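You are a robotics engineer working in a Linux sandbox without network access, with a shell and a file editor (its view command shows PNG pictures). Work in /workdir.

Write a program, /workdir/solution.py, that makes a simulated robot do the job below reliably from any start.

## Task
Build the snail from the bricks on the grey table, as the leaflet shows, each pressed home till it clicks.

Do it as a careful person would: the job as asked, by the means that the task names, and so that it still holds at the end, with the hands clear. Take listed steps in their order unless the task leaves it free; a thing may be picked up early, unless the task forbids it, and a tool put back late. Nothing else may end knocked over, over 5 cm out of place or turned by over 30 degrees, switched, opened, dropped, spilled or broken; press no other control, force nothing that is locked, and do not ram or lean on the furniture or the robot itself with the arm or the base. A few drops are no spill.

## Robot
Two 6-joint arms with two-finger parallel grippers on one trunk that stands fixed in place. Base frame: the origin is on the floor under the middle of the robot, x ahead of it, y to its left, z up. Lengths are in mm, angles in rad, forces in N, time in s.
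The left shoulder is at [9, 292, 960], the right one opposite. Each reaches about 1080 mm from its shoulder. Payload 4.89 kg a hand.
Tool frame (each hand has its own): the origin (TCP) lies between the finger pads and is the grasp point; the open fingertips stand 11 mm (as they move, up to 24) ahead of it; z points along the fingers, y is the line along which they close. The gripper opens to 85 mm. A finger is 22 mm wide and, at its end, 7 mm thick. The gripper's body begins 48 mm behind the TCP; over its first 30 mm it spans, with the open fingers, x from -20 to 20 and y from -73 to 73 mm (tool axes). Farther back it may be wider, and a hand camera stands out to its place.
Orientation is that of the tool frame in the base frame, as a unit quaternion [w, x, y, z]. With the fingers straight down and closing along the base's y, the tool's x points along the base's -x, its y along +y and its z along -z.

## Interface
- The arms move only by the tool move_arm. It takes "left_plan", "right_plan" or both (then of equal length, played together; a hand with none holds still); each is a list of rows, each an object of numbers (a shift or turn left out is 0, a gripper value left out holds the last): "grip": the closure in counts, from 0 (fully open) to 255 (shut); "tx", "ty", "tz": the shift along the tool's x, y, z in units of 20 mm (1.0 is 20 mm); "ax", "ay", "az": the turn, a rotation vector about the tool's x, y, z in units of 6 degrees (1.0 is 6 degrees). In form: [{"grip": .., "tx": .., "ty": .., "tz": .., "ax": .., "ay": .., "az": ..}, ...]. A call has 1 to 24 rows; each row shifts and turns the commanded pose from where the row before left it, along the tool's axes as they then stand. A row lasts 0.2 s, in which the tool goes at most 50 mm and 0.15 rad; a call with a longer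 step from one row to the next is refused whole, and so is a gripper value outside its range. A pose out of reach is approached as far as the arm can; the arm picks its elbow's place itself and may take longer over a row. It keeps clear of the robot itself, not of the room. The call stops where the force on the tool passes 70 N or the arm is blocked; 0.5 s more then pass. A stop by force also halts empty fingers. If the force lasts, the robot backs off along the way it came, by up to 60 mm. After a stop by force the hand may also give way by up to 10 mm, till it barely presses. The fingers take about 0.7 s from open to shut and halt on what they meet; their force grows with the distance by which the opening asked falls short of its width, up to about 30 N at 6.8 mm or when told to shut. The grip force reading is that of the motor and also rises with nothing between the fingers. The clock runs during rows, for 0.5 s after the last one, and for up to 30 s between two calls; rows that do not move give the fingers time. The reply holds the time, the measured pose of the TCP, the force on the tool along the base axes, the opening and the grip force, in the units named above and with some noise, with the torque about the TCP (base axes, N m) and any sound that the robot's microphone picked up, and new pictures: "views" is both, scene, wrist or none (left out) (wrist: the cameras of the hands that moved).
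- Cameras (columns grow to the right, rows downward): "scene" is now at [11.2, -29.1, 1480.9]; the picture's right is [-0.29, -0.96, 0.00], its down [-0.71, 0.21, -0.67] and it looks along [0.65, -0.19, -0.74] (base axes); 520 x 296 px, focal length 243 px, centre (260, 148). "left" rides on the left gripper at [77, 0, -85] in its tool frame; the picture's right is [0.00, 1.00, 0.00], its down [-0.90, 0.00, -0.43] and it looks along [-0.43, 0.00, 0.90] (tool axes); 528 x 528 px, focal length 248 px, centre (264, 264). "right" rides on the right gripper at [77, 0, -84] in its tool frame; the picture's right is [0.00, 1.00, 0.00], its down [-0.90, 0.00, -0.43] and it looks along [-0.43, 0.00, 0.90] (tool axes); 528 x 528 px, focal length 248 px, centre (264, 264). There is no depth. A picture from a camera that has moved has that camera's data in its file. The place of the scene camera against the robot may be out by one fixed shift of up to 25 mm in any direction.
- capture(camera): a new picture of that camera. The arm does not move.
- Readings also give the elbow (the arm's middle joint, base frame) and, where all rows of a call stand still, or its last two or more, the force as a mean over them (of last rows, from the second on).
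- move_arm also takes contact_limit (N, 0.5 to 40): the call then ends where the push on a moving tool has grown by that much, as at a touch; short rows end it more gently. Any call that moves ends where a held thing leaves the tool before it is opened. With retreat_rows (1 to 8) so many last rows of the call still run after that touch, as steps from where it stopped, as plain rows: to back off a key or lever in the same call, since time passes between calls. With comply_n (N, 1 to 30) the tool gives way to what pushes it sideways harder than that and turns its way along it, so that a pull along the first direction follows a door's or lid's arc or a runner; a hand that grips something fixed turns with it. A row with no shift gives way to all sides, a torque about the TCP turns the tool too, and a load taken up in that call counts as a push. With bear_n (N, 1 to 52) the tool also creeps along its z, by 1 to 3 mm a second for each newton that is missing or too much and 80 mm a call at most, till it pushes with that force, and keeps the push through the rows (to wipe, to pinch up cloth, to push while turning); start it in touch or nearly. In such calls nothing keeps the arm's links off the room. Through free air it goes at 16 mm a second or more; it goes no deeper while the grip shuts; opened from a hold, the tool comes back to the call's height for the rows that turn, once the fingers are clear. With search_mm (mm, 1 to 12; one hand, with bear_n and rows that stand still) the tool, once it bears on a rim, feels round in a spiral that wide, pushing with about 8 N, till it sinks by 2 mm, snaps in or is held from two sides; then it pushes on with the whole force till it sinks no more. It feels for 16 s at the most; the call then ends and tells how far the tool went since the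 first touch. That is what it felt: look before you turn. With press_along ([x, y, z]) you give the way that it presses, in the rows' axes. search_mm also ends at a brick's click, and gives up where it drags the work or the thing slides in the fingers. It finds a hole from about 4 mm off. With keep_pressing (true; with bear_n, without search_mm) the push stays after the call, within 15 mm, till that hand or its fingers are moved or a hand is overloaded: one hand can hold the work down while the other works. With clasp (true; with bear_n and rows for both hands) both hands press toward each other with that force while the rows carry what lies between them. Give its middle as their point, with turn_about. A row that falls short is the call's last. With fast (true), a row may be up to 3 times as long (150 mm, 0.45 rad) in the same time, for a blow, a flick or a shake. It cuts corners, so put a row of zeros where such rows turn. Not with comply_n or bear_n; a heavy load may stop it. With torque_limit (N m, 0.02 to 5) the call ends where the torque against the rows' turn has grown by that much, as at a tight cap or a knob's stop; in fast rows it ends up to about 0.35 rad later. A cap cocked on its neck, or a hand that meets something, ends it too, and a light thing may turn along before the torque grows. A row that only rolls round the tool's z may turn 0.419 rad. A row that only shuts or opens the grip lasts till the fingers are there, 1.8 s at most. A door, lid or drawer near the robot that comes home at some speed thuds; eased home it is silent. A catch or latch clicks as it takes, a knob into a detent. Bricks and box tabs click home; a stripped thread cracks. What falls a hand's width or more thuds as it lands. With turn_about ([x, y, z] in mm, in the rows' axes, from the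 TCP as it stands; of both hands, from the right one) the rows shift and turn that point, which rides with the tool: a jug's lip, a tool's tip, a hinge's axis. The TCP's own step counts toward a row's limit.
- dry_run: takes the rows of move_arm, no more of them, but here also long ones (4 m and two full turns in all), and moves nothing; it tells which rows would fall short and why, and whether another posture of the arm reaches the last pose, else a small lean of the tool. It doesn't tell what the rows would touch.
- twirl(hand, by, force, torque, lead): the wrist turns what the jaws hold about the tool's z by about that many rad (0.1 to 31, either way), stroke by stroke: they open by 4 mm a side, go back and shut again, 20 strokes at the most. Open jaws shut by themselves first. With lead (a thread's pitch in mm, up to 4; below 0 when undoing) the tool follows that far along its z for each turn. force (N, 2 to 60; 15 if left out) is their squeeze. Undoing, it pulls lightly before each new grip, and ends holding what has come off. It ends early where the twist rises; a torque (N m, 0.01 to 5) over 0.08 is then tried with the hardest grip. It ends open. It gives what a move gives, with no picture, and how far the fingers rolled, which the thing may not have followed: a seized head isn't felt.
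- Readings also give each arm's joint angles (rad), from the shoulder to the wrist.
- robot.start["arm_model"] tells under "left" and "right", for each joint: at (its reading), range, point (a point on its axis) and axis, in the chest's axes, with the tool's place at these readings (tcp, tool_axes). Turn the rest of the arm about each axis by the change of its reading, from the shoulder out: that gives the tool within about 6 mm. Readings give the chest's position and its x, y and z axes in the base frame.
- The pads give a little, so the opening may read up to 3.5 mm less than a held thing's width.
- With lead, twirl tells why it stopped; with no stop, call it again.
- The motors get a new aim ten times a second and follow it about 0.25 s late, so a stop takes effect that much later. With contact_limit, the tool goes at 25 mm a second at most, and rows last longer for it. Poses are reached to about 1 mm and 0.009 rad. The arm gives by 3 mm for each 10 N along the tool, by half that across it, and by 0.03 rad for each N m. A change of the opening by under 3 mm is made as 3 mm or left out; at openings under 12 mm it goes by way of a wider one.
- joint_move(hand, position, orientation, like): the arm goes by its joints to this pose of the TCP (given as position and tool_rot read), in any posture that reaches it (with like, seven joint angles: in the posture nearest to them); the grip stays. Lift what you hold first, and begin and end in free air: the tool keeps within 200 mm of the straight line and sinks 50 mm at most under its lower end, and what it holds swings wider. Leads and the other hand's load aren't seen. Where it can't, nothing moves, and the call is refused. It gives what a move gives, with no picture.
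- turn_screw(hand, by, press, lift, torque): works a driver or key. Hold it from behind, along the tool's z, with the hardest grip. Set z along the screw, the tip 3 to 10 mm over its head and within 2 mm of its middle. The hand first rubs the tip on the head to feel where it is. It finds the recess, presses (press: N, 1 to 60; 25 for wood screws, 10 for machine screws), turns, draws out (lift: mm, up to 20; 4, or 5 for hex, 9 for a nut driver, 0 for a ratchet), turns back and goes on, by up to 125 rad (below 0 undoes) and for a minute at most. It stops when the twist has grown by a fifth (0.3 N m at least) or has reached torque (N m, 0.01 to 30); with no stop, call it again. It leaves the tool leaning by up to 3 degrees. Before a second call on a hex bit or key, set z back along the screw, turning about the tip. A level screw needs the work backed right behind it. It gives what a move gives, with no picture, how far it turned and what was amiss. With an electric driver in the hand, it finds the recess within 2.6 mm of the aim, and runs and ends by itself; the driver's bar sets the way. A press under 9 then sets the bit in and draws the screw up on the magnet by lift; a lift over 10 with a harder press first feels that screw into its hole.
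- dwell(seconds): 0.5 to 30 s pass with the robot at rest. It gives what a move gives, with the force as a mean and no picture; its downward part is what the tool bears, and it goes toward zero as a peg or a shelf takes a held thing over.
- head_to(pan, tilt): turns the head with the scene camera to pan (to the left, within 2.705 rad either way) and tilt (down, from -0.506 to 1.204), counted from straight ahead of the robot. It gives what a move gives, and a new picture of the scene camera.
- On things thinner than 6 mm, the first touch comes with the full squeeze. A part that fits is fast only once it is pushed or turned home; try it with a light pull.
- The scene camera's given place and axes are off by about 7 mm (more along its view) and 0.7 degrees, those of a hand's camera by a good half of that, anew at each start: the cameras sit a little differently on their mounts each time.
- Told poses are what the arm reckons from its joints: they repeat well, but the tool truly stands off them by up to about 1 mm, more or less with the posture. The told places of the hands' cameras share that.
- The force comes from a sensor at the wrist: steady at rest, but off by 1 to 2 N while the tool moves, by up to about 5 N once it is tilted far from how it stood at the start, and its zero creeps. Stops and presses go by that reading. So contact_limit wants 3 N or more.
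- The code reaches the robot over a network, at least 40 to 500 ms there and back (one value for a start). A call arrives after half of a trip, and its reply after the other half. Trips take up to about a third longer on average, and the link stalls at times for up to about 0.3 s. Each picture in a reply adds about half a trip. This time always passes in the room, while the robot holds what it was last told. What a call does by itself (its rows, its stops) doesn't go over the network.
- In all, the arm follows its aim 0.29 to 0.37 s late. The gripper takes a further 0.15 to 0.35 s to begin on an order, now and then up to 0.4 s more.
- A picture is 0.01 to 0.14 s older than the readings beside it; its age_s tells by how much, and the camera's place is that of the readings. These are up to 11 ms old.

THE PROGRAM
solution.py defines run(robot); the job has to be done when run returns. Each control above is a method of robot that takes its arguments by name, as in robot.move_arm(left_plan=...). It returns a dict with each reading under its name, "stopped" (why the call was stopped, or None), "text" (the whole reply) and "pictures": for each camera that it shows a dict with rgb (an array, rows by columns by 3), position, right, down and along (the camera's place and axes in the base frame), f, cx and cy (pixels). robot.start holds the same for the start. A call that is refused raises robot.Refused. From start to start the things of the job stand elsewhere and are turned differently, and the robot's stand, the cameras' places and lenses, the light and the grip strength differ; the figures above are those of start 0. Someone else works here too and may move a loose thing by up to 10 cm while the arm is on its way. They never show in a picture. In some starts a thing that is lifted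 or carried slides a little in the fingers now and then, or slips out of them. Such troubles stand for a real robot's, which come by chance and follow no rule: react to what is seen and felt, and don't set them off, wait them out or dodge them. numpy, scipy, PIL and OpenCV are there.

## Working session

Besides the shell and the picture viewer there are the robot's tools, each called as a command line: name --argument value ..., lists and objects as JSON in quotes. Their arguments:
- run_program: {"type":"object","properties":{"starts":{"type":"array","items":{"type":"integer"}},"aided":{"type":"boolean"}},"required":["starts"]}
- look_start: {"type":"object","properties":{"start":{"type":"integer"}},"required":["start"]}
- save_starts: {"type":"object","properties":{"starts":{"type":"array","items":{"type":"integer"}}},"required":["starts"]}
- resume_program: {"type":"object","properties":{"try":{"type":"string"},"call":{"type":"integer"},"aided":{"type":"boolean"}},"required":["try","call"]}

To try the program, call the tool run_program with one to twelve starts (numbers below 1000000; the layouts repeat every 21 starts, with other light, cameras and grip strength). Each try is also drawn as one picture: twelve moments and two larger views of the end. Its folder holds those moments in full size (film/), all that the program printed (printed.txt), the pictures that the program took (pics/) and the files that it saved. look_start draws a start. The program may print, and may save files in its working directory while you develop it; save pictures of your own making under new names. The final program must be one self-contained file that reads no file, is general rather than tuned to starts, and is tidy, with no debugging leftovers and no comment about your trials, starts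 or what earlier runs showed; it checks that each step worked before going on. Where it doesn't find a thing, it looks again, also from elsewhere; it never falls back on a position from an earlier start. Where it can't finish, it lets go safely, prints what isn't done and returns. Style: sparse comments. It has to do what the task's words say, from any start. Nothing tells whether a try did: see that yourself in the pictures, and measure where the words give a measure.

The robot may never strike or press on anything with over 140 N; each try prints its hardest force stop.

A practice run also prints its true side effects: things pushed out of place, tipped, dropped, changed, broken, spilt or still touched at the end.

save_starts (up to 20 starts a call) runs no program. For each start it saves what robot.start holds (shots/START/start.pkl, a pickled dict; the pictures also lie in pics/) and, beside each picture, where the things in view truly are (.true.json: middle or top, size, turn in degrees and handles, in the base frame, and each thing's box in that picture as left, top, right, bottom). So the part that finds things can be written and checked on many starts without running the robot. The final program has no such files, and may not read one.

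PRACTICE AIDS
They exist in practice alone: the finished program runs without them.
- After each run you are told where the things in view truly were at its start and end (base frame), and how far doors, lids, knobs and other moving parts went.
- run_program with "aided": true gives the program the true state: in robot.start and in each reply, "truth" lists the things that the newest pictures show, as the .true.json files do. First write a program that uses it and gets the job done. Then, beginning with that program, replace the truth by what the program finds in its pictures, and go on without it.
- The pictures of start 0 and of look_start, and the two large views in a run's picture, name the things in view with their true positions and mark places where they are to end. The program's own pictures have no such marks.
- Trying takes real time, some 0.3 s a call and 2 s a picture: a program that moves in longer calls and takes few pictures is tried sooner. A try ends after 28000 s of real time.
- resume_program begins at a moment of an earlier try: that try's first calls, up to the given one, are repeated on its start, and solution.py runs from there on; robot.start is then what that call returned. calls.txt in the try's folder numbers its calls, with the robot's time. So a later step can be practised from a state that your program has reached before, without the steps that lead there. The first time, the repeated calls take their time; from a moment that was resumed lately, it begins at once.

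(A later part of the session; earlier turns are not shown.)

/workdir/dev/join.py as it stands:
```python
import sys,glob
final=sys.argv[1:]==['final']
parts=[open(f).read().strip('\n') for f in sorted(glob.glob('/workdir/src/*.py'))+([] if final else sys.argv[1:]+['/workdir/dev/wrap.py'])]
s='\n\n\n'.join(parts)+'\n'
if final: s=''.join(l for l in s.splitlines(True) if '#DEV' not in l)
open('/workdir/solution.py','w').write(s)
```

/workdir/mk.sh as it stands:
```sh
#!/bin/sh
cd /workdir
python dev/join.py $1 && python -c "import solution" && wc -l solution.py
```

run_program --starts '[101,102,103,105,106,107,108,109,110,111,112,113]' --aided true

```text
start 101: the program ran to its end; ended at 406 s after 186 calls; force stops 0; side effects: none; picture: runs/025_start101/film.png
truly, at the start (base frame, mm): green base plate middle [789.0, -368.0, 745.0], turned -130.0 degrees; yellow two-by-two sloped brick middle [582.0, -145.0, 752.0], turned 127.0 degrees; yellow two-by-four brick middle [936.0, -478.0, 752.0], turned -49.0 degrees; yellow two-by-three brick middle [760.0, -211.0, 752.0], turned 171.0 degrees; blue two-by-four brick middle [949.0, -608.0, 752.0], turned 32.0 degrees; yellow two-by-two brick middle [668.0, -184.0, 752.0], turned -12.0 degrees; red two-by-two brick middle [1086.0, -455.0, 752.0], turned 142.0 degrees; pink two-by-two brick middle [634.0, -109.0, 752.0], turned -169.0 degrees; yellow two-by-three brick middle [755.0, -13.0, 752.0], turned 16.0 degrees; blue two-by-two sloped brick middle [582.0, 0.0, 752.0], turned -84.0 degrees; blue two-by-two sloped brick middle [668.0, -351.0, 752.0], turned 109.0 degrees; white round brick middle [630.0, -229.0, 752.0], turned 59.0 degrees
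truly, at the end (base frame, mm): green base plate middle [789.0, -370.0, 745.0], turned -132.0 degrees; yellow two-by-two sloped brick middle [746.0, -417.0, 758.0], turned -132.0 degrees; yellow two-by-four brick middle [778.0, -382.0, 758.0], turned -132.0 degrees; yellow two-by-three brick middle [816.0, -340.0, 758.0], turned -132.0 degrees; blue two-by-four brick middle [778.0, -382.0, 777.0], turned 48.0 degrees; yellow two-by-two brick middle [821.0, -334.0, 777.0], turned -42.0 degrees; pink two-by-two brick middle [789.0, -370.0, 797.0], turned 138.0 degrees; yellow two-by-three brick middle [826.0, -328.0, 797.0], turned 48.0 degrees; blue two-by-two sloped brick middle [789.0, -370.0, 816.0], turned 48.0 degrees; blue two-by-two sloped brick middle [767.0, -394.0, 816.0], turned -132.0 degrees; white round brick middle [821.0, -334.0, 816.0], turned 48.0 degrees; snail leaflet middle [970.0, -217.0, 887.0], turned -44.0 degrees
98 relocate red 2x2 1.0 pitch -0.7 -0.7 left 1.0 31
186 the snail is built

start 102: the program ran to its end; ended at 379 s after 198 calls; force stops 0; side effects: none; picture: runs/025_start102/film.png
truly, at the start (base frame, mm): green base plate middle [796.0, -305.0, 745.0], turned 135.0 degrees; yellow two-by-two sloped brick middle [690.0, -360.0, 752.0], turned -180.0 degrees; yellow two-by-four brick middle [647.0, -263.0, 752.0], turned 37.0 degrees; yellow two-by-three brick middle [629.0, -167.0, 752.0], turned 62.0 degrees; blue two-by-four brick middle [1027.0, -467.0, 752.0], turned 62.0 degrees; yellow two-by-two brick middle [528.0, -35.0, 752.0], turned -57.0 degrees; red two-by-two brick middle [920.0, -603.0, 752.0], turned -176.0 degrees; pink two-by-two brick middle [569.0, -243.0, 752.0],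 turned 50.0 degrees; yellow two-by-three brick middle [900.0, -463.0, 752.0], turned 9.0 degrees; blue two-by-two sloped brick middle [557.0, -155.0, 752.0], turned -120.0 degrees; blue two-by-two sloped brick middle [490.0, -178.0, 752.0], turned -126.0 degrees; white round brick middle [671.0, -59.0, 752.0], turned 57.0 degrees; snail leaflet middle [905.0, -199.0, 887.0], turned -45.0 degrees
truly, at the end (base frame, mm): green base plate middle [795.0, -305.0, 745.0], turned 135.0 degrees; yellow two-by-two sloped brick middle [750.0, -260.0, 758.0], turned 135.0 degrees; yellow two-by-four brick middle [784.0, -294.0, 758.0], turned 135.0 degrees; yellow two-by-three brick middle [835.0, -345.0, 797.0], turned -45.0 degrees; yellow two-by-two brick middle [829.0, -339.0, 777.0], turned -135.0 degrees; pink two-by-two brick middle [795.0, -305.0, 796.0], turned 45.0 degrees; yellow two-by-three brick middle [823.0, -333.0, 758.0], turned -45.0 degrees; blue two-by-two sloped brick middle [772.0, -282.0, 816.0], turned 135.0 degrees; blue two-by-two sloped brick middle [795.0, -305.0, 816.0], turned -45.0 degrees; white round brick middle [829.0, -339.0, 816.0], turned -45.0 degrees; snail leaflet middle [905.0, -199.0, 887.0], turned -45.0 degrees
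39 again: the yellow slope is not where it was
70 relocate blue 2x4 1.0 pitch -0.28 -0.28 left 1.0 63
174 relocate white round 1.0 pitch -0.0 -0.0 left 1.0 32
198 the snail is built

start 103: the program ran to its end; ended at 465 s after 208 calls; force stops 1, the hardest at 70 N; side effects: none; picture: runs/025_start103/film.png
truly, at the start (base frame, mm): green base plate middle [830.0, -290.0, 745.0], turned -60.0 degrees; yellow two-by-two sloped brick middle [739.0, -187.0, 752.0], turned 133.0 degrees; yellow two-by-four brick middle [978.0, -482.0, 752.0], turned -104.0 degrees; yellow two-by-three brick middle [525.0, -99.0, 752.0], turned 87.0 degrees; blue two-by-four brick middle [1034.0, -604.0, 752.0], turned 115.0 degrees; yellow two-by-two brick middle [616.0, -134.0, 752.0], turned -40.0 degrees; red two-by-two brick middle [752.0, -374.0, 752.0], turned 137.0 degrees; pink two-by-two brick middle [610.0, -264.0, 752.0], turned 161.0 degrees; yellow two-by-three brick middle [852.0, -476.0, 752.0], turned 160.0 degrees; blue two-by-two sloped brick middle [444.0, 7.0, 752.0], turned -43.0 degrees; blue two-by-two sloped brick middle [698.0, -328.0, 752.0], turned -12.0 degrees; white round brick middle [672.0, -382.0, 752.0], turned 64.0 degrees
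truly, at the end (base frame, mm): green base plate middle [831.0, -292.0, 745.0], turned -59.0 degrees; yellow two-by-two sloped brick middle [798.0, -237.0, 758.0], turned 121.0 degrees; yellow two-by-four brick middle [823.0, -278.0, 758.0], turned -59.0 degrees; yellow two-by-three brick middle [860.0, -340.0, 797.0], turned -59.0 degrees; blue two-by-four brick middle [823.0, -278.0, 777.0], turned 121.0 degrees; yellow two-by-two brick middle [856.0, -333.0, 777.0], turned -59.0 degrees; red two-by-two brick middle [815.0, -265.0, 796.0], turned -59.0 degrees; pink two-by-two brick middle [831.0, -292.0, 797.0], turned 121.0 degrees; yellow two-by-three brick middle [852.0, -326.0, 758.0], turned 121.0 degrees; blue two-by-two sloped brick middle [831.0, -292.0, 816.0], turned -59.0 degrees; blue two-by-two sloped brick middle [815.0, -265.0, 816.0], turned 121.0 degrees; white round brick middle [856.0, -333.0, 816.0], turned 30.0 degrees; snail leaflet middle [939.0, -192.0, 887.0], turned -45.0 degrees
19 relocate yellow 2x4 1.0 pitch -0.14 -0.14 left 1.0 31
20 again: the yellow 2x4 is not where it was
22 relocate yellow 2x4 1.0 pitch 0.14 0.14 left 1.0 63
80 relocate blue 2x4 1.0 pitch -0.42 -0.42 left 1.0 63
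208 the snail is built

start 105: the program ran to its end; ended at 403 s after 176 calls; force stops 0; side effects: none; picture: runs/025_start105/film.png
truly, at the start (base frame, mm): green base plate middle [784.0, -331.0, 745.0], turned -58.0 degrees; yellow two-by-two sloped brick middle [608.0, -239.0, 752.0], turned -128.0 degrees; yellow two-by-four brick middle [940.0, -527.0, 752.0], turned -46.0 degrees; yellow two-by-three brick middle [586.0, 6.0, 752.0], turned 49.0 degrees; blue two-by-four brick middle [898.0, -432.0, 752.0], turned -34.0 degrees; yellow two-by-two brick middle [434.0, -102.0, 752.0], turned 153.0 degrees; red two-by-two brick middle [946.0, -631.0, 752.0], turned -122.0 degrees; pink two-by-two brick middle [715.0, -190.0, 752.0], turned 126.0 degrees; yellow two-by-three brick middle [537.0, -179.0, 752.0], turned 104.0 degrees; blue two-by-two sloped brick middle [708.0, -25.0, 752.0], turned 80.0 degrees; blue two-by-two sloped brick middle [606.0, -137.0, 752.0], turned 135.0 degrees; white round brick middle [632.0, -322.0, 752.0], turned 140.0 degrees
truly, at the end (base frame, mm): green base plate middle [781.0, -330.0, 745.0], turned -58.0 degrees; yellow two-by-two sloped brick middle [747.0, -276.0, 758.0], turned 122.0 degrees; yellow two-by-four brick middle [772.0, -316.0, 758.0], turned -58.0 degrees; yellow two-by-three brick middle [811.0, -377.0, 797.0], turned -58.0 degrees; blue two-by-four brick middle [772.0, -316.0, 777.0], turned -58.0 degrees; yellow two-by-two brick middle [806.0, -371.0, 777.0], turned 122.0 degrees; pink two-by-two brick middle [781.0, -330.0, 797.0], turned 122.0 degrees; yellow two-by-three brick middle [802.0, -364.0, 758.0], turned -58.0 degrees; blue two-by-two sloped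 brick middle [781.0, -330.0, 816.0], turned -58.0 degrees; blue two-by-two sloped brick middle [764.0, -303.0, 816.0], turned 122.0 degrees; white round brick middle [806.0, -371.0, 816.0], turned 122.0 degrees; snail leaflet middle [946.0, -215.0, 887.0], turned -47.0 degrees
33 hard top True -0.2 [-5.2, -0.2, 54.0]
176 the snail is built

start 106: the program ran to its end; ended at 418 s after 191 calls; force stops 0; side effects: none; picture: runs/025_start106/film.png
truly, at the start (base frame, mm): green base plate middle [746.0, -287.0, 745.0], turned 141.0 degrees; yellow two-by-two sloped brick middle [574.0, -176.0, 752.0], turned -16.0 degrees; yellow two-by-four brick middle [1022.0, -502.0, 752.0], turned -32.0 degrees; yellow two-by-three brick middle [591.0, -87.0, 752.0], turned -105.0 degrees; blue two-by-four brick middle [1096.0, -674.0, 752.0], turned -149.0 degrees; yellow two-by-two brick middle [610.0, -249.0, 752.0], turned 21.0 degrees; red two-by-two brick middle [790.0, -510.0, 752.0], turned 62.0 degrees; pink two-by-two brick middle [622.0, 3.0, 752.0], turned -13.0 degrees; yellow two-by-three brick middle [449.0, 27.0, 752.0], turned 44.0 degrees; blue two-by-two sloped brick middle [467.0, -125.0, 752.0], turned 77.0 degrees; blue two-by-two sloped brick middle [647.0, -133.0, 752.0], turned 85.0 degrees; white round brick middle [531.0, -41.0, 752.0], turned -47.0 degrees; snail leaflet middle [939.0, -192.0, 887.0], turned -45.0 degrees
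truly, at the end (base frame, mm): green base plate middle [745.0, -287.0, 745.0], turned 141.0 degrees; yellow two-by-two sloped brick middle [696.0, -247.0, 758.0], turned 141.0 degrees; yellow two-by-four brick middle [733.0, -277.0, 758.0], turned -39.0 degrees; yellow two-by-three brick middle [777.0, -312.0, 758.0], turned 141.0 degrees; yellow two-by-two brick middle [783.0, -317.0, 777.0], turned 51.0 degrees; pink two-by-two brick middle [746.0, -287.0, 797.0], turned -39.0 degrees; yellow two-by-three brick middle [789.0, -322.0, 796.0], turned -39.0 degrees; blue two-by-two sloped brick middle [746.0, -287.0, 816.0], turned -39.0 degrees; blue two-by-two sloped brick middle [721.0, -267.0, 816.0], turned 141.0 degrees; white round brick middle [783.0, -317.0, 816.0], turned -38.0 degrees; snail leaflet middle [939.0, -192.0, 887.0], turned -45.0 degrees
19 relocate yellow 2x4 1.0 pitch -0.28 -0.28 left 1.0 31
77 relocate blue 2x4 1.0 pitch -0.84 -0.84 left 1.0 31
191 the snail is built

start 107: the program ran to its end; ended at 401 s after 194 calls; force stops 0; side effects: none; picture: runs/025_start107/film.png
truly, at the start (base frame, mm): green base plate middle [781.0, -348.0, 745.0], turned -163.0 degrees; yellow two-by-two sloped brick middle [641.0, -246.0, 752.0], turned 81.0 degrees; yellow two-by-four brick middle [951.0, -425.0, 752.0], turned 34.0 degrees; yellow two-by-three brick middle [648.0, -117.0, 752.0], turned -156.0 degrees; blue two-by-four brick middle [1006.0, -660.0, 752.0], turned -40.0 degrees; yellow two-by-two brick middle [497.0, -156.0, 752.0], turned -174.0 degrees; red two-by-two brick middle [906.0, -572.0, 752.0], turned 117.0 degrees; pink two-by-two brick middle [693.0, -213.0, 752.0], turned -58.0 degrees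; yellow two-by-three brick middle [714.0, -147.0, 752.0], turned 161.0 degrees; blue two-by-two sloped brick middle [498.0, 11.0, 752.0], turned 63.0 degrees; blue two-by-two sloped brick middle [578.0, -101.0, 752.0], turned -42.0 degrees; white round brick middle [604.0, -313.0, 752.0], turned -119.0 degrees; snail leaflet middle [892.0, -156.0, 887.0], turned -48.0 degrees
truly, at the end (base frame, mm): green base plate middle [780.0, -350.0, 745.0], turned -163.0 degrees; yellow two-by-two sloped brick middle [718.0, -368.0, 758.0], turned -163.0 degrees; yellow two-by-four brick middle [764.0, -355.0, 758.0], turned 17.0 degrees; yellow two-by-three brick middle [833.0, -334.0, 797.0], turned -163.0 degrees; blue two-by-four brick middle [764.0, -355.0, 777.0], turned -163.0 degrees; yellow two-by-two brick middle [826.0, -336.0, 777.0], turned -163.0 degrees; red two-by-two brick middle [749.0, -359.0, 796.0], turned 106.0 degrees; pink two-by-two brick middle [780.0, -350.0, 797.0], turned -73.0 degrees; yellow two-by-three brick middle [818.0, -339.0, 758.0], turned -163.0 degrees; blue two-by-two sloped brick middle [780.0, -350.0, 816.0], turned 17.0 degrees; blue two-by-two sloped brick middle [749.0, -359.0, 816.0], turned -164.0 degrees; white round brick middle [825.0, -337.0, 816.0], turned 16.0 degrees; snail leaflet middle [892.0, -156.0, 887.0], turned -48.0 degrees
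18 again: the yellow 2x4 is not where it was
71 relocate blue 2x4 1.0 pitch -0.28 -0.28 left 1.0 31
194 the snail is built

start 108: the program ran to its end; ended at 367 s after 184 calls; force stops 0; side effects: none; picture: runs/025_start108/film.png
truly, at the start (base frame, mm): green base plate middle [786.0, -321.0, 745.0], turned 132.0 degrees; yellow two-by-two sloped brick middle [759.0, -421.0, 752.0], turned 23.0 degrees; yellow two-by-four brick middle [1091.0, -561.0, 752.0], turned -89.0 degrees; yellow two-by-three brick middle [655.0, -261.0, 752.0], turned 85.0 degrees; blue two-by-four brick middle [821.0, -490.0, 752.0], turned -115.0 degrees; yellow two-by-two brick middle [727.0, -141.0, 752.0], turned 117.0 degrees; red two-by-two brick middle [914.0, -397.0, 752.0], turned -124.0 degrees; pink two-by-two brick middle [640.0, -172.0, 752.0], turned -158.0 degrees; yellow two-by-three brick middle [592.0, -220.0, 752.0], turned -46.0 degrees; blue two-by-two sloped brick middle [792.0, -197.0, 752.0], turned 30.0 degrees; blue two-by-two sloped brick middle [459.0, -104.0, 752.0], turned -25.0 degrees; white round brick middle [551.0, -63.0, 752.0], turned -8.0 degrees
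truly, at the end (base frame, mm): green base plate middle [785.0, -323.0, 745.0], turned 132.0 degrees; yellow two-by-two sloped brick middle [743.0, -275.0, 758.0], turned 132.0 degrees; yellow two-by-three brick middle [812.0, -353.0, 758.0], turned -48.0 degrees; blue two-by-four brick middle [775.0, -311.0, 777.0], turned -48.0 degrees; yellow two-by-two brick middle [818.0, -359.0, 777.0], turned 42.0 degrees; red two-by-two brick middle [764.0, -299.0, 796.0], turned 42.0 degrees; pink two-by-two brick middle [785.0, -323.0, 796.0], turned -138.0 degrees; yellow two-by-three brick middle [823.0, -365.0, 797.0], turned 132.0 degrees; blue two-by-two sloped brick middle [764.0, -299.0, 816.0], turned 132.0 degrees; blue two-by-two sloped brick middle [785.0, -323.0, 816.0], turned -48.0 degrees; white round brick middle [818.0, -359.0, 816.0], turned -138.0 degrees; snail leaflet middle [942.0, -204.0, 887.0], turned -46.0 degrees
18 relocate yellow 2x4 1.0 pitch -0.56 -0.56 left 1.0 63
184 the snail is built

start 109: the program ran to its end; ended at 380 s after 169 calls; force stops 0; side effects: none; picture: runs/025_start109/film.png
truly, at the start (base frame, mm): green base plate middle [824.0, -325.0, 745.0], turned 142.0 degrees; yellow two-by-two sloped brick middle [580.0, -254.0, 752.0], turned 135.0 degrees; yellow two-by-four brick middle [703.0, -366.0, 752.0], turned -112.0 degrees; yellow two-by-three brick middle [647.0, -222.0, 752.0], turned 7.0 degrees; blue two-by-four brick middle [834.0, -512.0, 752.0], turned 41.0 degrees; yellow two-by-two brick middle [748.0, -433.0, 752.0], turned -87.0 degrees; red two-by-two brick middle [816.0, -447.0, 752.0], turned 130.0 degrees; pink two-by-two brick middle [423.0, -23.0, 752.0], turned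 -3.0 degrees; yellow two-by-three brick middle [614.0, -82.0, 752.0], turned -124.0 degrees; blue two-by-two sloped brick middle [474.0, -62.0, 752.0], turned -96.0 degrees; blue two-by-two sloped brick middle [773.0, -181.0, 752.0], turned -87.0 degrees; white round brick middle [518.0, -147.0, 752.0], turned -24.0 degrees
truly, at the end (base frame, mm): green base plate middle [826.0, -327.0, 745.0], turned 142.0 degrees; yellow two-by-two sloped brick middle [776.0, -288.0, 758.0], turned 142.0 degrees; yellow two-by-four brick middle [814.0, -317.0, 758.0], turned -38.0 degrees; yellow two-by-three brick middle [858.0, -352.0, 758.0], turned -38.0 degrees; blue two-by-four brick middle [814.0, -317.0, 777.0], turned 142.0 degrees; yellow two-by-two brick middle [864.0, -356.0, 777.0], turned -38.0 degrees; red two-by-two brick middle [801.0, -307.0, 796.0], turned 142.0 degrees; pink two-by-two brick middle [826.0, -327.0, 796.0], turned -38.0 degrees; yellow two-by-three brick middle [870.0, -361.0, 797.0], turned 142.0 degrees; blue two-by-two sloped brick middle [826.0, -327.0, 816.0], turned -38.0 degrees; blue two-by-two sloped brick middle [801.0, -307.0, 816.0], turned 142.0 degrees; white round brick middle [864.0, -356.0, 816.0], turned -38.0 degrees; snail leaflet middle [948.0, -201.0, 887.0], turned -46.0 degrees
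169 the snail is built

start 110: the program ran to its end; ended at 361 s after 183 calls; force stops 0; side effects: none; picture: runs/025_start110/film.png
truly, at the start (base frame, mm): green base plate middle [818.0, -407.0, 745.0], turned -124.0 degrees; yellow two-by-two sloped brick middle [570.0, -145.0, 752.0], turned 4.0 degrees; yellow two-by-four brick middle [964.0, -465.0, 752.0], turned -155.0 degrees; yellow two-by-three brick middle [660.0, -264.0, 752.0], turned -38.0 degrees; blue two-by-four brick middle [954.0, -604.0, 752.0], turned -21.0 degrees; yellow two-by-two brick middle [775.0, -297.0, 752.0], turned -10.0 degrees; red two-by-two brick middle [842.0, -523.0, 752.0], turned -26.0 degrees; pink two-by-two brick middle [725.0, -345.0, 752.0], turned -19.0 degrees; yellow two-by-three brick middle [526.0, -208.0, 752.0], turned 59.0 degrees; blue two-by-two sloped brick middle [640.0, -125.0, 752.0], turned 117.0 degrees; blue two-by-two sloped brick middle [651.0, -329.0, 752.0], turned -145.0 degrees; white round brick middle [706.0, -199.0, 752.0], turned 160.0 degrees
truly, at the end (base frame, mm): green base plate middle [817.0, -406.0, 745.0], turned -124.0 degrees; yellow two-by-two sloped brick middle [782.0, -460.0, 758.0], turned -124.0 degrees; yellow two-by-four brick middle [808.0, -420.0, 758.0], turned -124.0 degrees; yellow two-by-three brick middle [840.0, -373.0, 758.0], turned 56.0 degrees; blue two-by-four brick middle [808.0, -420.0, 777.0], turned 56.0 degrees; yellow two-by-two brick middle [844.0, -367.0, 777.0], turned -34.0 degrees; red two-by-two brick middle [800.0, -433.0, 796.0], turned -124.0 degrees; pink two-by-two brick middle [817.0, -406.0, 797.0], turned -34.0 degrees; yellow two-by-three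 brick middle [849.0, -360.0, 796.0], turned 56.0 degrees; blue two-by-two sloped brick middle [817.0, -406.0, 816.0], turned 56.0 degrees; blue two-by-two sloped brick middle [800.0, -433.0, 816.0], turned -124.0 degrees; white round brick middle [844.0, -367.0, 816.0], turned 146.0 degrees; snail leaflet middle [955.0, -212.0, 887.0], turned -43.0 degrees
47 again: the yellow 2x3 is not where it was
168 again: the white round is not where it was
183 the snail is built

start 111: the program ran to its end; ended at 442 s after 191 calls; force stops 0; side effects: none; picture: runs/025_start111/film.png
truly, at the start (base frame, mm): green base plate middle [768.0, -317.0, 745.0], turned 33.0 degrees; yellow two-by-two sloped brick middle [484.0, -141.0, 752.0], turned 9.0 degrees; yellow two-by-four brick middle [963.0, -419.0, 752.0], turned -43.0 degrees; yellow two-by-three brick middle [878.0, -356.0, 752.0], turned 16.0 degrees; blue two-by-four brick middle [872.0, -496.0, 752.0], turned 112.0 degrees; yellow two-by-two brick middle [562.0, -182.0, 752.0], turned -76.0 degrees; red two-by-two brick middle [832.0, -407.0, 752.0], turned 24.0 degrees; pink two-by-two brick middle [576.0, -13.0, 752.0], turned -46.0 degrees; yellow two-by-three brick middle [756.0, 1.0, 752.0], turned 34.0 degrees; blue two-by-two sloped brick middle [688.0, -175.0, 752.0], turned 17.0 degrees; blue two-by-two sloped brick middle [584.0, -112.0, 752.0], turned -17.0 degrees; white round brick middle [618.0, -209.0, 752.0], turned -41.0 degrees
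truly, at the end (base frame, mm): green base plate middle [766.0, -317.0, 745.0], turned 33.0 degrees; yellow two-by-two sloped brick middle [713.0, -352.0, 758.0], turned -147.0 degrees; yellow two-by-four brick middle [753.0, -326.0, 758.0], turned 33.0 degrees; yellow two-by-three brick middle [800.0, -295.0, 758.0], turned 33.0 degrees; blue two-by-four brick middle [753.0, -326.0, 777.0], turned -147.0 degrees; yellow two-by-two brick middle [807.0, -291.0, 777.0], turned -57.0 degrees; red two-by-two brick middle [740.0, -335.0, 796.0], turned -147.0 degrees; pink two-by-two brick middle [766.0, -317.0, 796.0], turned -57.0 degrees; yellow two-by-three brick middle [813.0, -286.0, 796.0], turned 33.0 degrees; blue two-by-two sloped brick middle [740.0, -335.0, 816.0], turned -146.0 degrees; blue two-by-two sloped brick middle [767.0, -317.0, 816.0], turned 33.0 degrees; white round brick middle [807.0, -291.0, 816.0], turned -57.0 degrees; snail leaflet middle [967.0, -246.0, 887.0], turned -43.0 degrees
126 relocate yellow 2x3 1.0 pitch 0.56 0.56 left 1.0 31
191 the snail is built

start 112: the program ran to its end; ended at 473 s after 220 calls; force stops 0; side effects: none; picture: runs/025_start112/film.png
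truly, at the start (base frame, mm): green base plate middle [801.0, -322.0, 745.0], turned 83.0 degrees; yellow two-by-two sloped brick middle [556.0, -122.0, 752.0], turned 49.0 degrees; yellow two-by-four brick middle [880.0, -449.0, 752.0], turned 165.0 degrees; yellow two-by-three brick middle [732.0, -118.0, 752.0], turned 132.0 degrees; blue two-by-four brick middle [1008.0, -454.0, 752.0], turned 119.0 degrees; yellow two-by-two brick middle [725.0, -439.0, 752.0], turned 131.0 degrees; red two-by-two brick middle [953.0, -580.0, 752.0], turned 76.0 degrees; pink two-by-two brick middle [598.0, -220.0, 752.0], turned 72.0 degrees; yellow two-by-three brick middle [669.0, -184.0, 752.0], turned -157.0 degrees; blue two-by-two sloped brick middle [528.0, -66.0, 752.0], turned 11.0 degrees; blue two-by-two sloped brick middle [412.0, -87.0, 752.0], turned -29.0 degrees; white round brick middle [645.0, -112.0, 752.0], turned 151.0 degrees
truly, at the end (base frame, mm): green base plate middle [802.0, -325.0, 745.0], turned 82.0 degrees; yellow two-by-two sloped brick middle [793.0, -389.0, 758.0], turned -98.0 degrees; yellow two-by-four brick middle [800.0, -341.0, 758.0], turned 82.0 degrees; yellow two-by-three brick middle [809.0, -270.0, 796.0], turned 82.0 degrees; blue two-by-four brick middle [800.0, -341.0, 777.0], turned 82.0 degrees; yellow two-by-two brick middle [808.0, -278.0, 777.0], turned 172.0 degrees; red two-by-two brick middle [798.0, -357.0, 796.0], turned 82.0 degrees; pink two-by-two brick middle [802.0, -325.0, 796.0], turned 82.0 degrees; yellow two-by-three brick middle [807.0, -286.0, 758.0], turned -98.0 degrees; blue two-by-two sloped brick middle [798.0, -357.0, 816.0], turned -98.0 degrees; blue two-by-two sloped brick middle [802.0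, -325.0, 816.0], turned 82.0 degrees; white round brick middle [808.0, -278.0, 816.0], turned 173.0 degrees; snail leaflet middle [931.0, -176.0, 887.0], turned -45.0 degrees
80 relocate blue 2x4 1.0 pitch -0.28 -0.28 left 1.0 31
149 relocate yellow 2x3 1.0 pitch 0.14 0.14 left 1.0 47
204 again: the white round left the fingers
220 the snail is built

start 113: the program ran to its end; ended at 546 s after 269 calls; force stops 0; side effects: none; picture: runs/025_start113/film.png
truly, at the start (base frame, mm): green base plate middle [871.0, -378.0, 745.0], turned -49.0 degrees; yellow two-by-two sloped brick middle [637.0, -213.0, 752.0], turned 75.0 degrees; yellow two-by-four brick middle [1048.0, -579.0, 752.0], turned -105.0 degrees; yellow two-by-three brick middle [738.0, -299.0, 752.0], turned 154.0 degrees; blue two-by-four brick middle [886.0, -555.0, 752.0], turned 127.0 degrees; yellow two-by-two brick middle [825.0, -475.0, 752.0], turned -173.0 degrees; red two-by-two brick middle [954.0, -533.0, 752.0], turned -13.0 degrees; pink two-by-two brick middle [790.0, -195.0, 752.0], turned 14.0 degrees; yellow two-by-three brick middle [542.0, -111.0, 752.0], turned 105.0 degrees; blue two-by-two sloped brick middle [652.0, -127.0, 752.0], turned 9.0 degrees; blue two-by-two sloped brick middle [577.0, 35.0, 752.0], turned -154.0 degrees; white round brick middle [704.0, -242.0, 752.0], turned -119.0 degrees
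truly, at the end (base frame, mm): green base plate middle [874.0, -382.0, 745.0], turned -49.0 degrees; yellow two-by-two sloped brick middle [832.0, -334.0, 758.0], turned 131.0 degrees; yellow two-by-three brick middle [901.0, -412.0, 758.0], turned 131.0 degrees; blue two-by-four brick middle [864.0, -370.0, 777.0], turned 131.0 degrees; yellow two-by-two brick middle [906.0, -418.0, 777.0], turned -139.0 degrees; red two-by-two brick middle [853.0, -358.0, 796.0], turned 131.0 degrees; pink two-by-two brick middle [874.0, -382.0, 796.0], turned -49.0 degrees; yellow two-by-three brick middle [911.0, -424.0, 796.0], turned 131.0 degrees; blue two-by-two sloped brick middle [874.0, -382.0, 816.0], turned -49.0 degrees; blue two-by-two sloped brick middle [853.0, -358.0, 816.0], turned 131.0 degrees; white round brick middle [906.0, -418.0, 816.0], turned -139.0 degrees; snail leaflet middle [975.0, -227.0, 887.0], turned -45.0 degrees
19 relocate yellow 2x4 1.0 pitch 0.42 0.42 left 1.0 63
149 again: the yellow 2x3 left the fingers
157 relocate yellow 2x3 -1.0 pitch -0.7 0.87 left -0.0 31
173 relocate yellow 2x3 0.01 pitch -0.7 0.86 left 1.0 31
202 again: the blue slope left the fingers
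222 relocate blue slope -0.77 pitch -0.84 0.85 left 0.73 31
251 again: the white round left the fingers
269 the snail is built
```

```bash
cd /workdir && ./mk.sh final && cp solution.py dev/final_v1.py && grep -c "DEV\|pickle\|truth" solution.py; tail -25 solution.py
```

```text
1692 solution.py
0
            places = places[areas > 0.4 * areas.max()]
            return places[norm(places[:, :2]).argmin()]
    raise GiveUp("the plate was not found")


def run(robot):
    builder = None
    try:
        target = find_work(robot)
        hand, idle = ("left", "right") if target[1] > 0 else ("right", "left")
        other = Arm(robot, idle)
        other.go(frame([330, np.sign(other.base[1]) * 130, 1250], other.pose[:3, :3]))
        builder = Builder(robot, hand)
        builder.prepare(target)
        builder.build()
    except Exception as reason:
        print("stopped:", reason)
    if builder:
        with contextlib.suppress(robot.Refused):
            builder.withdraw()
    left = [f"{colour} {kind}" for colour, kind, *_ in SNAIL[len(builder.table.built) if builder else 0:]]
    if left:
        print("not built in:", ", ".join(left))
    else:
        print("the snail is built" if builder.firm else "all bricks are in place, but not all are pressed home")
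```

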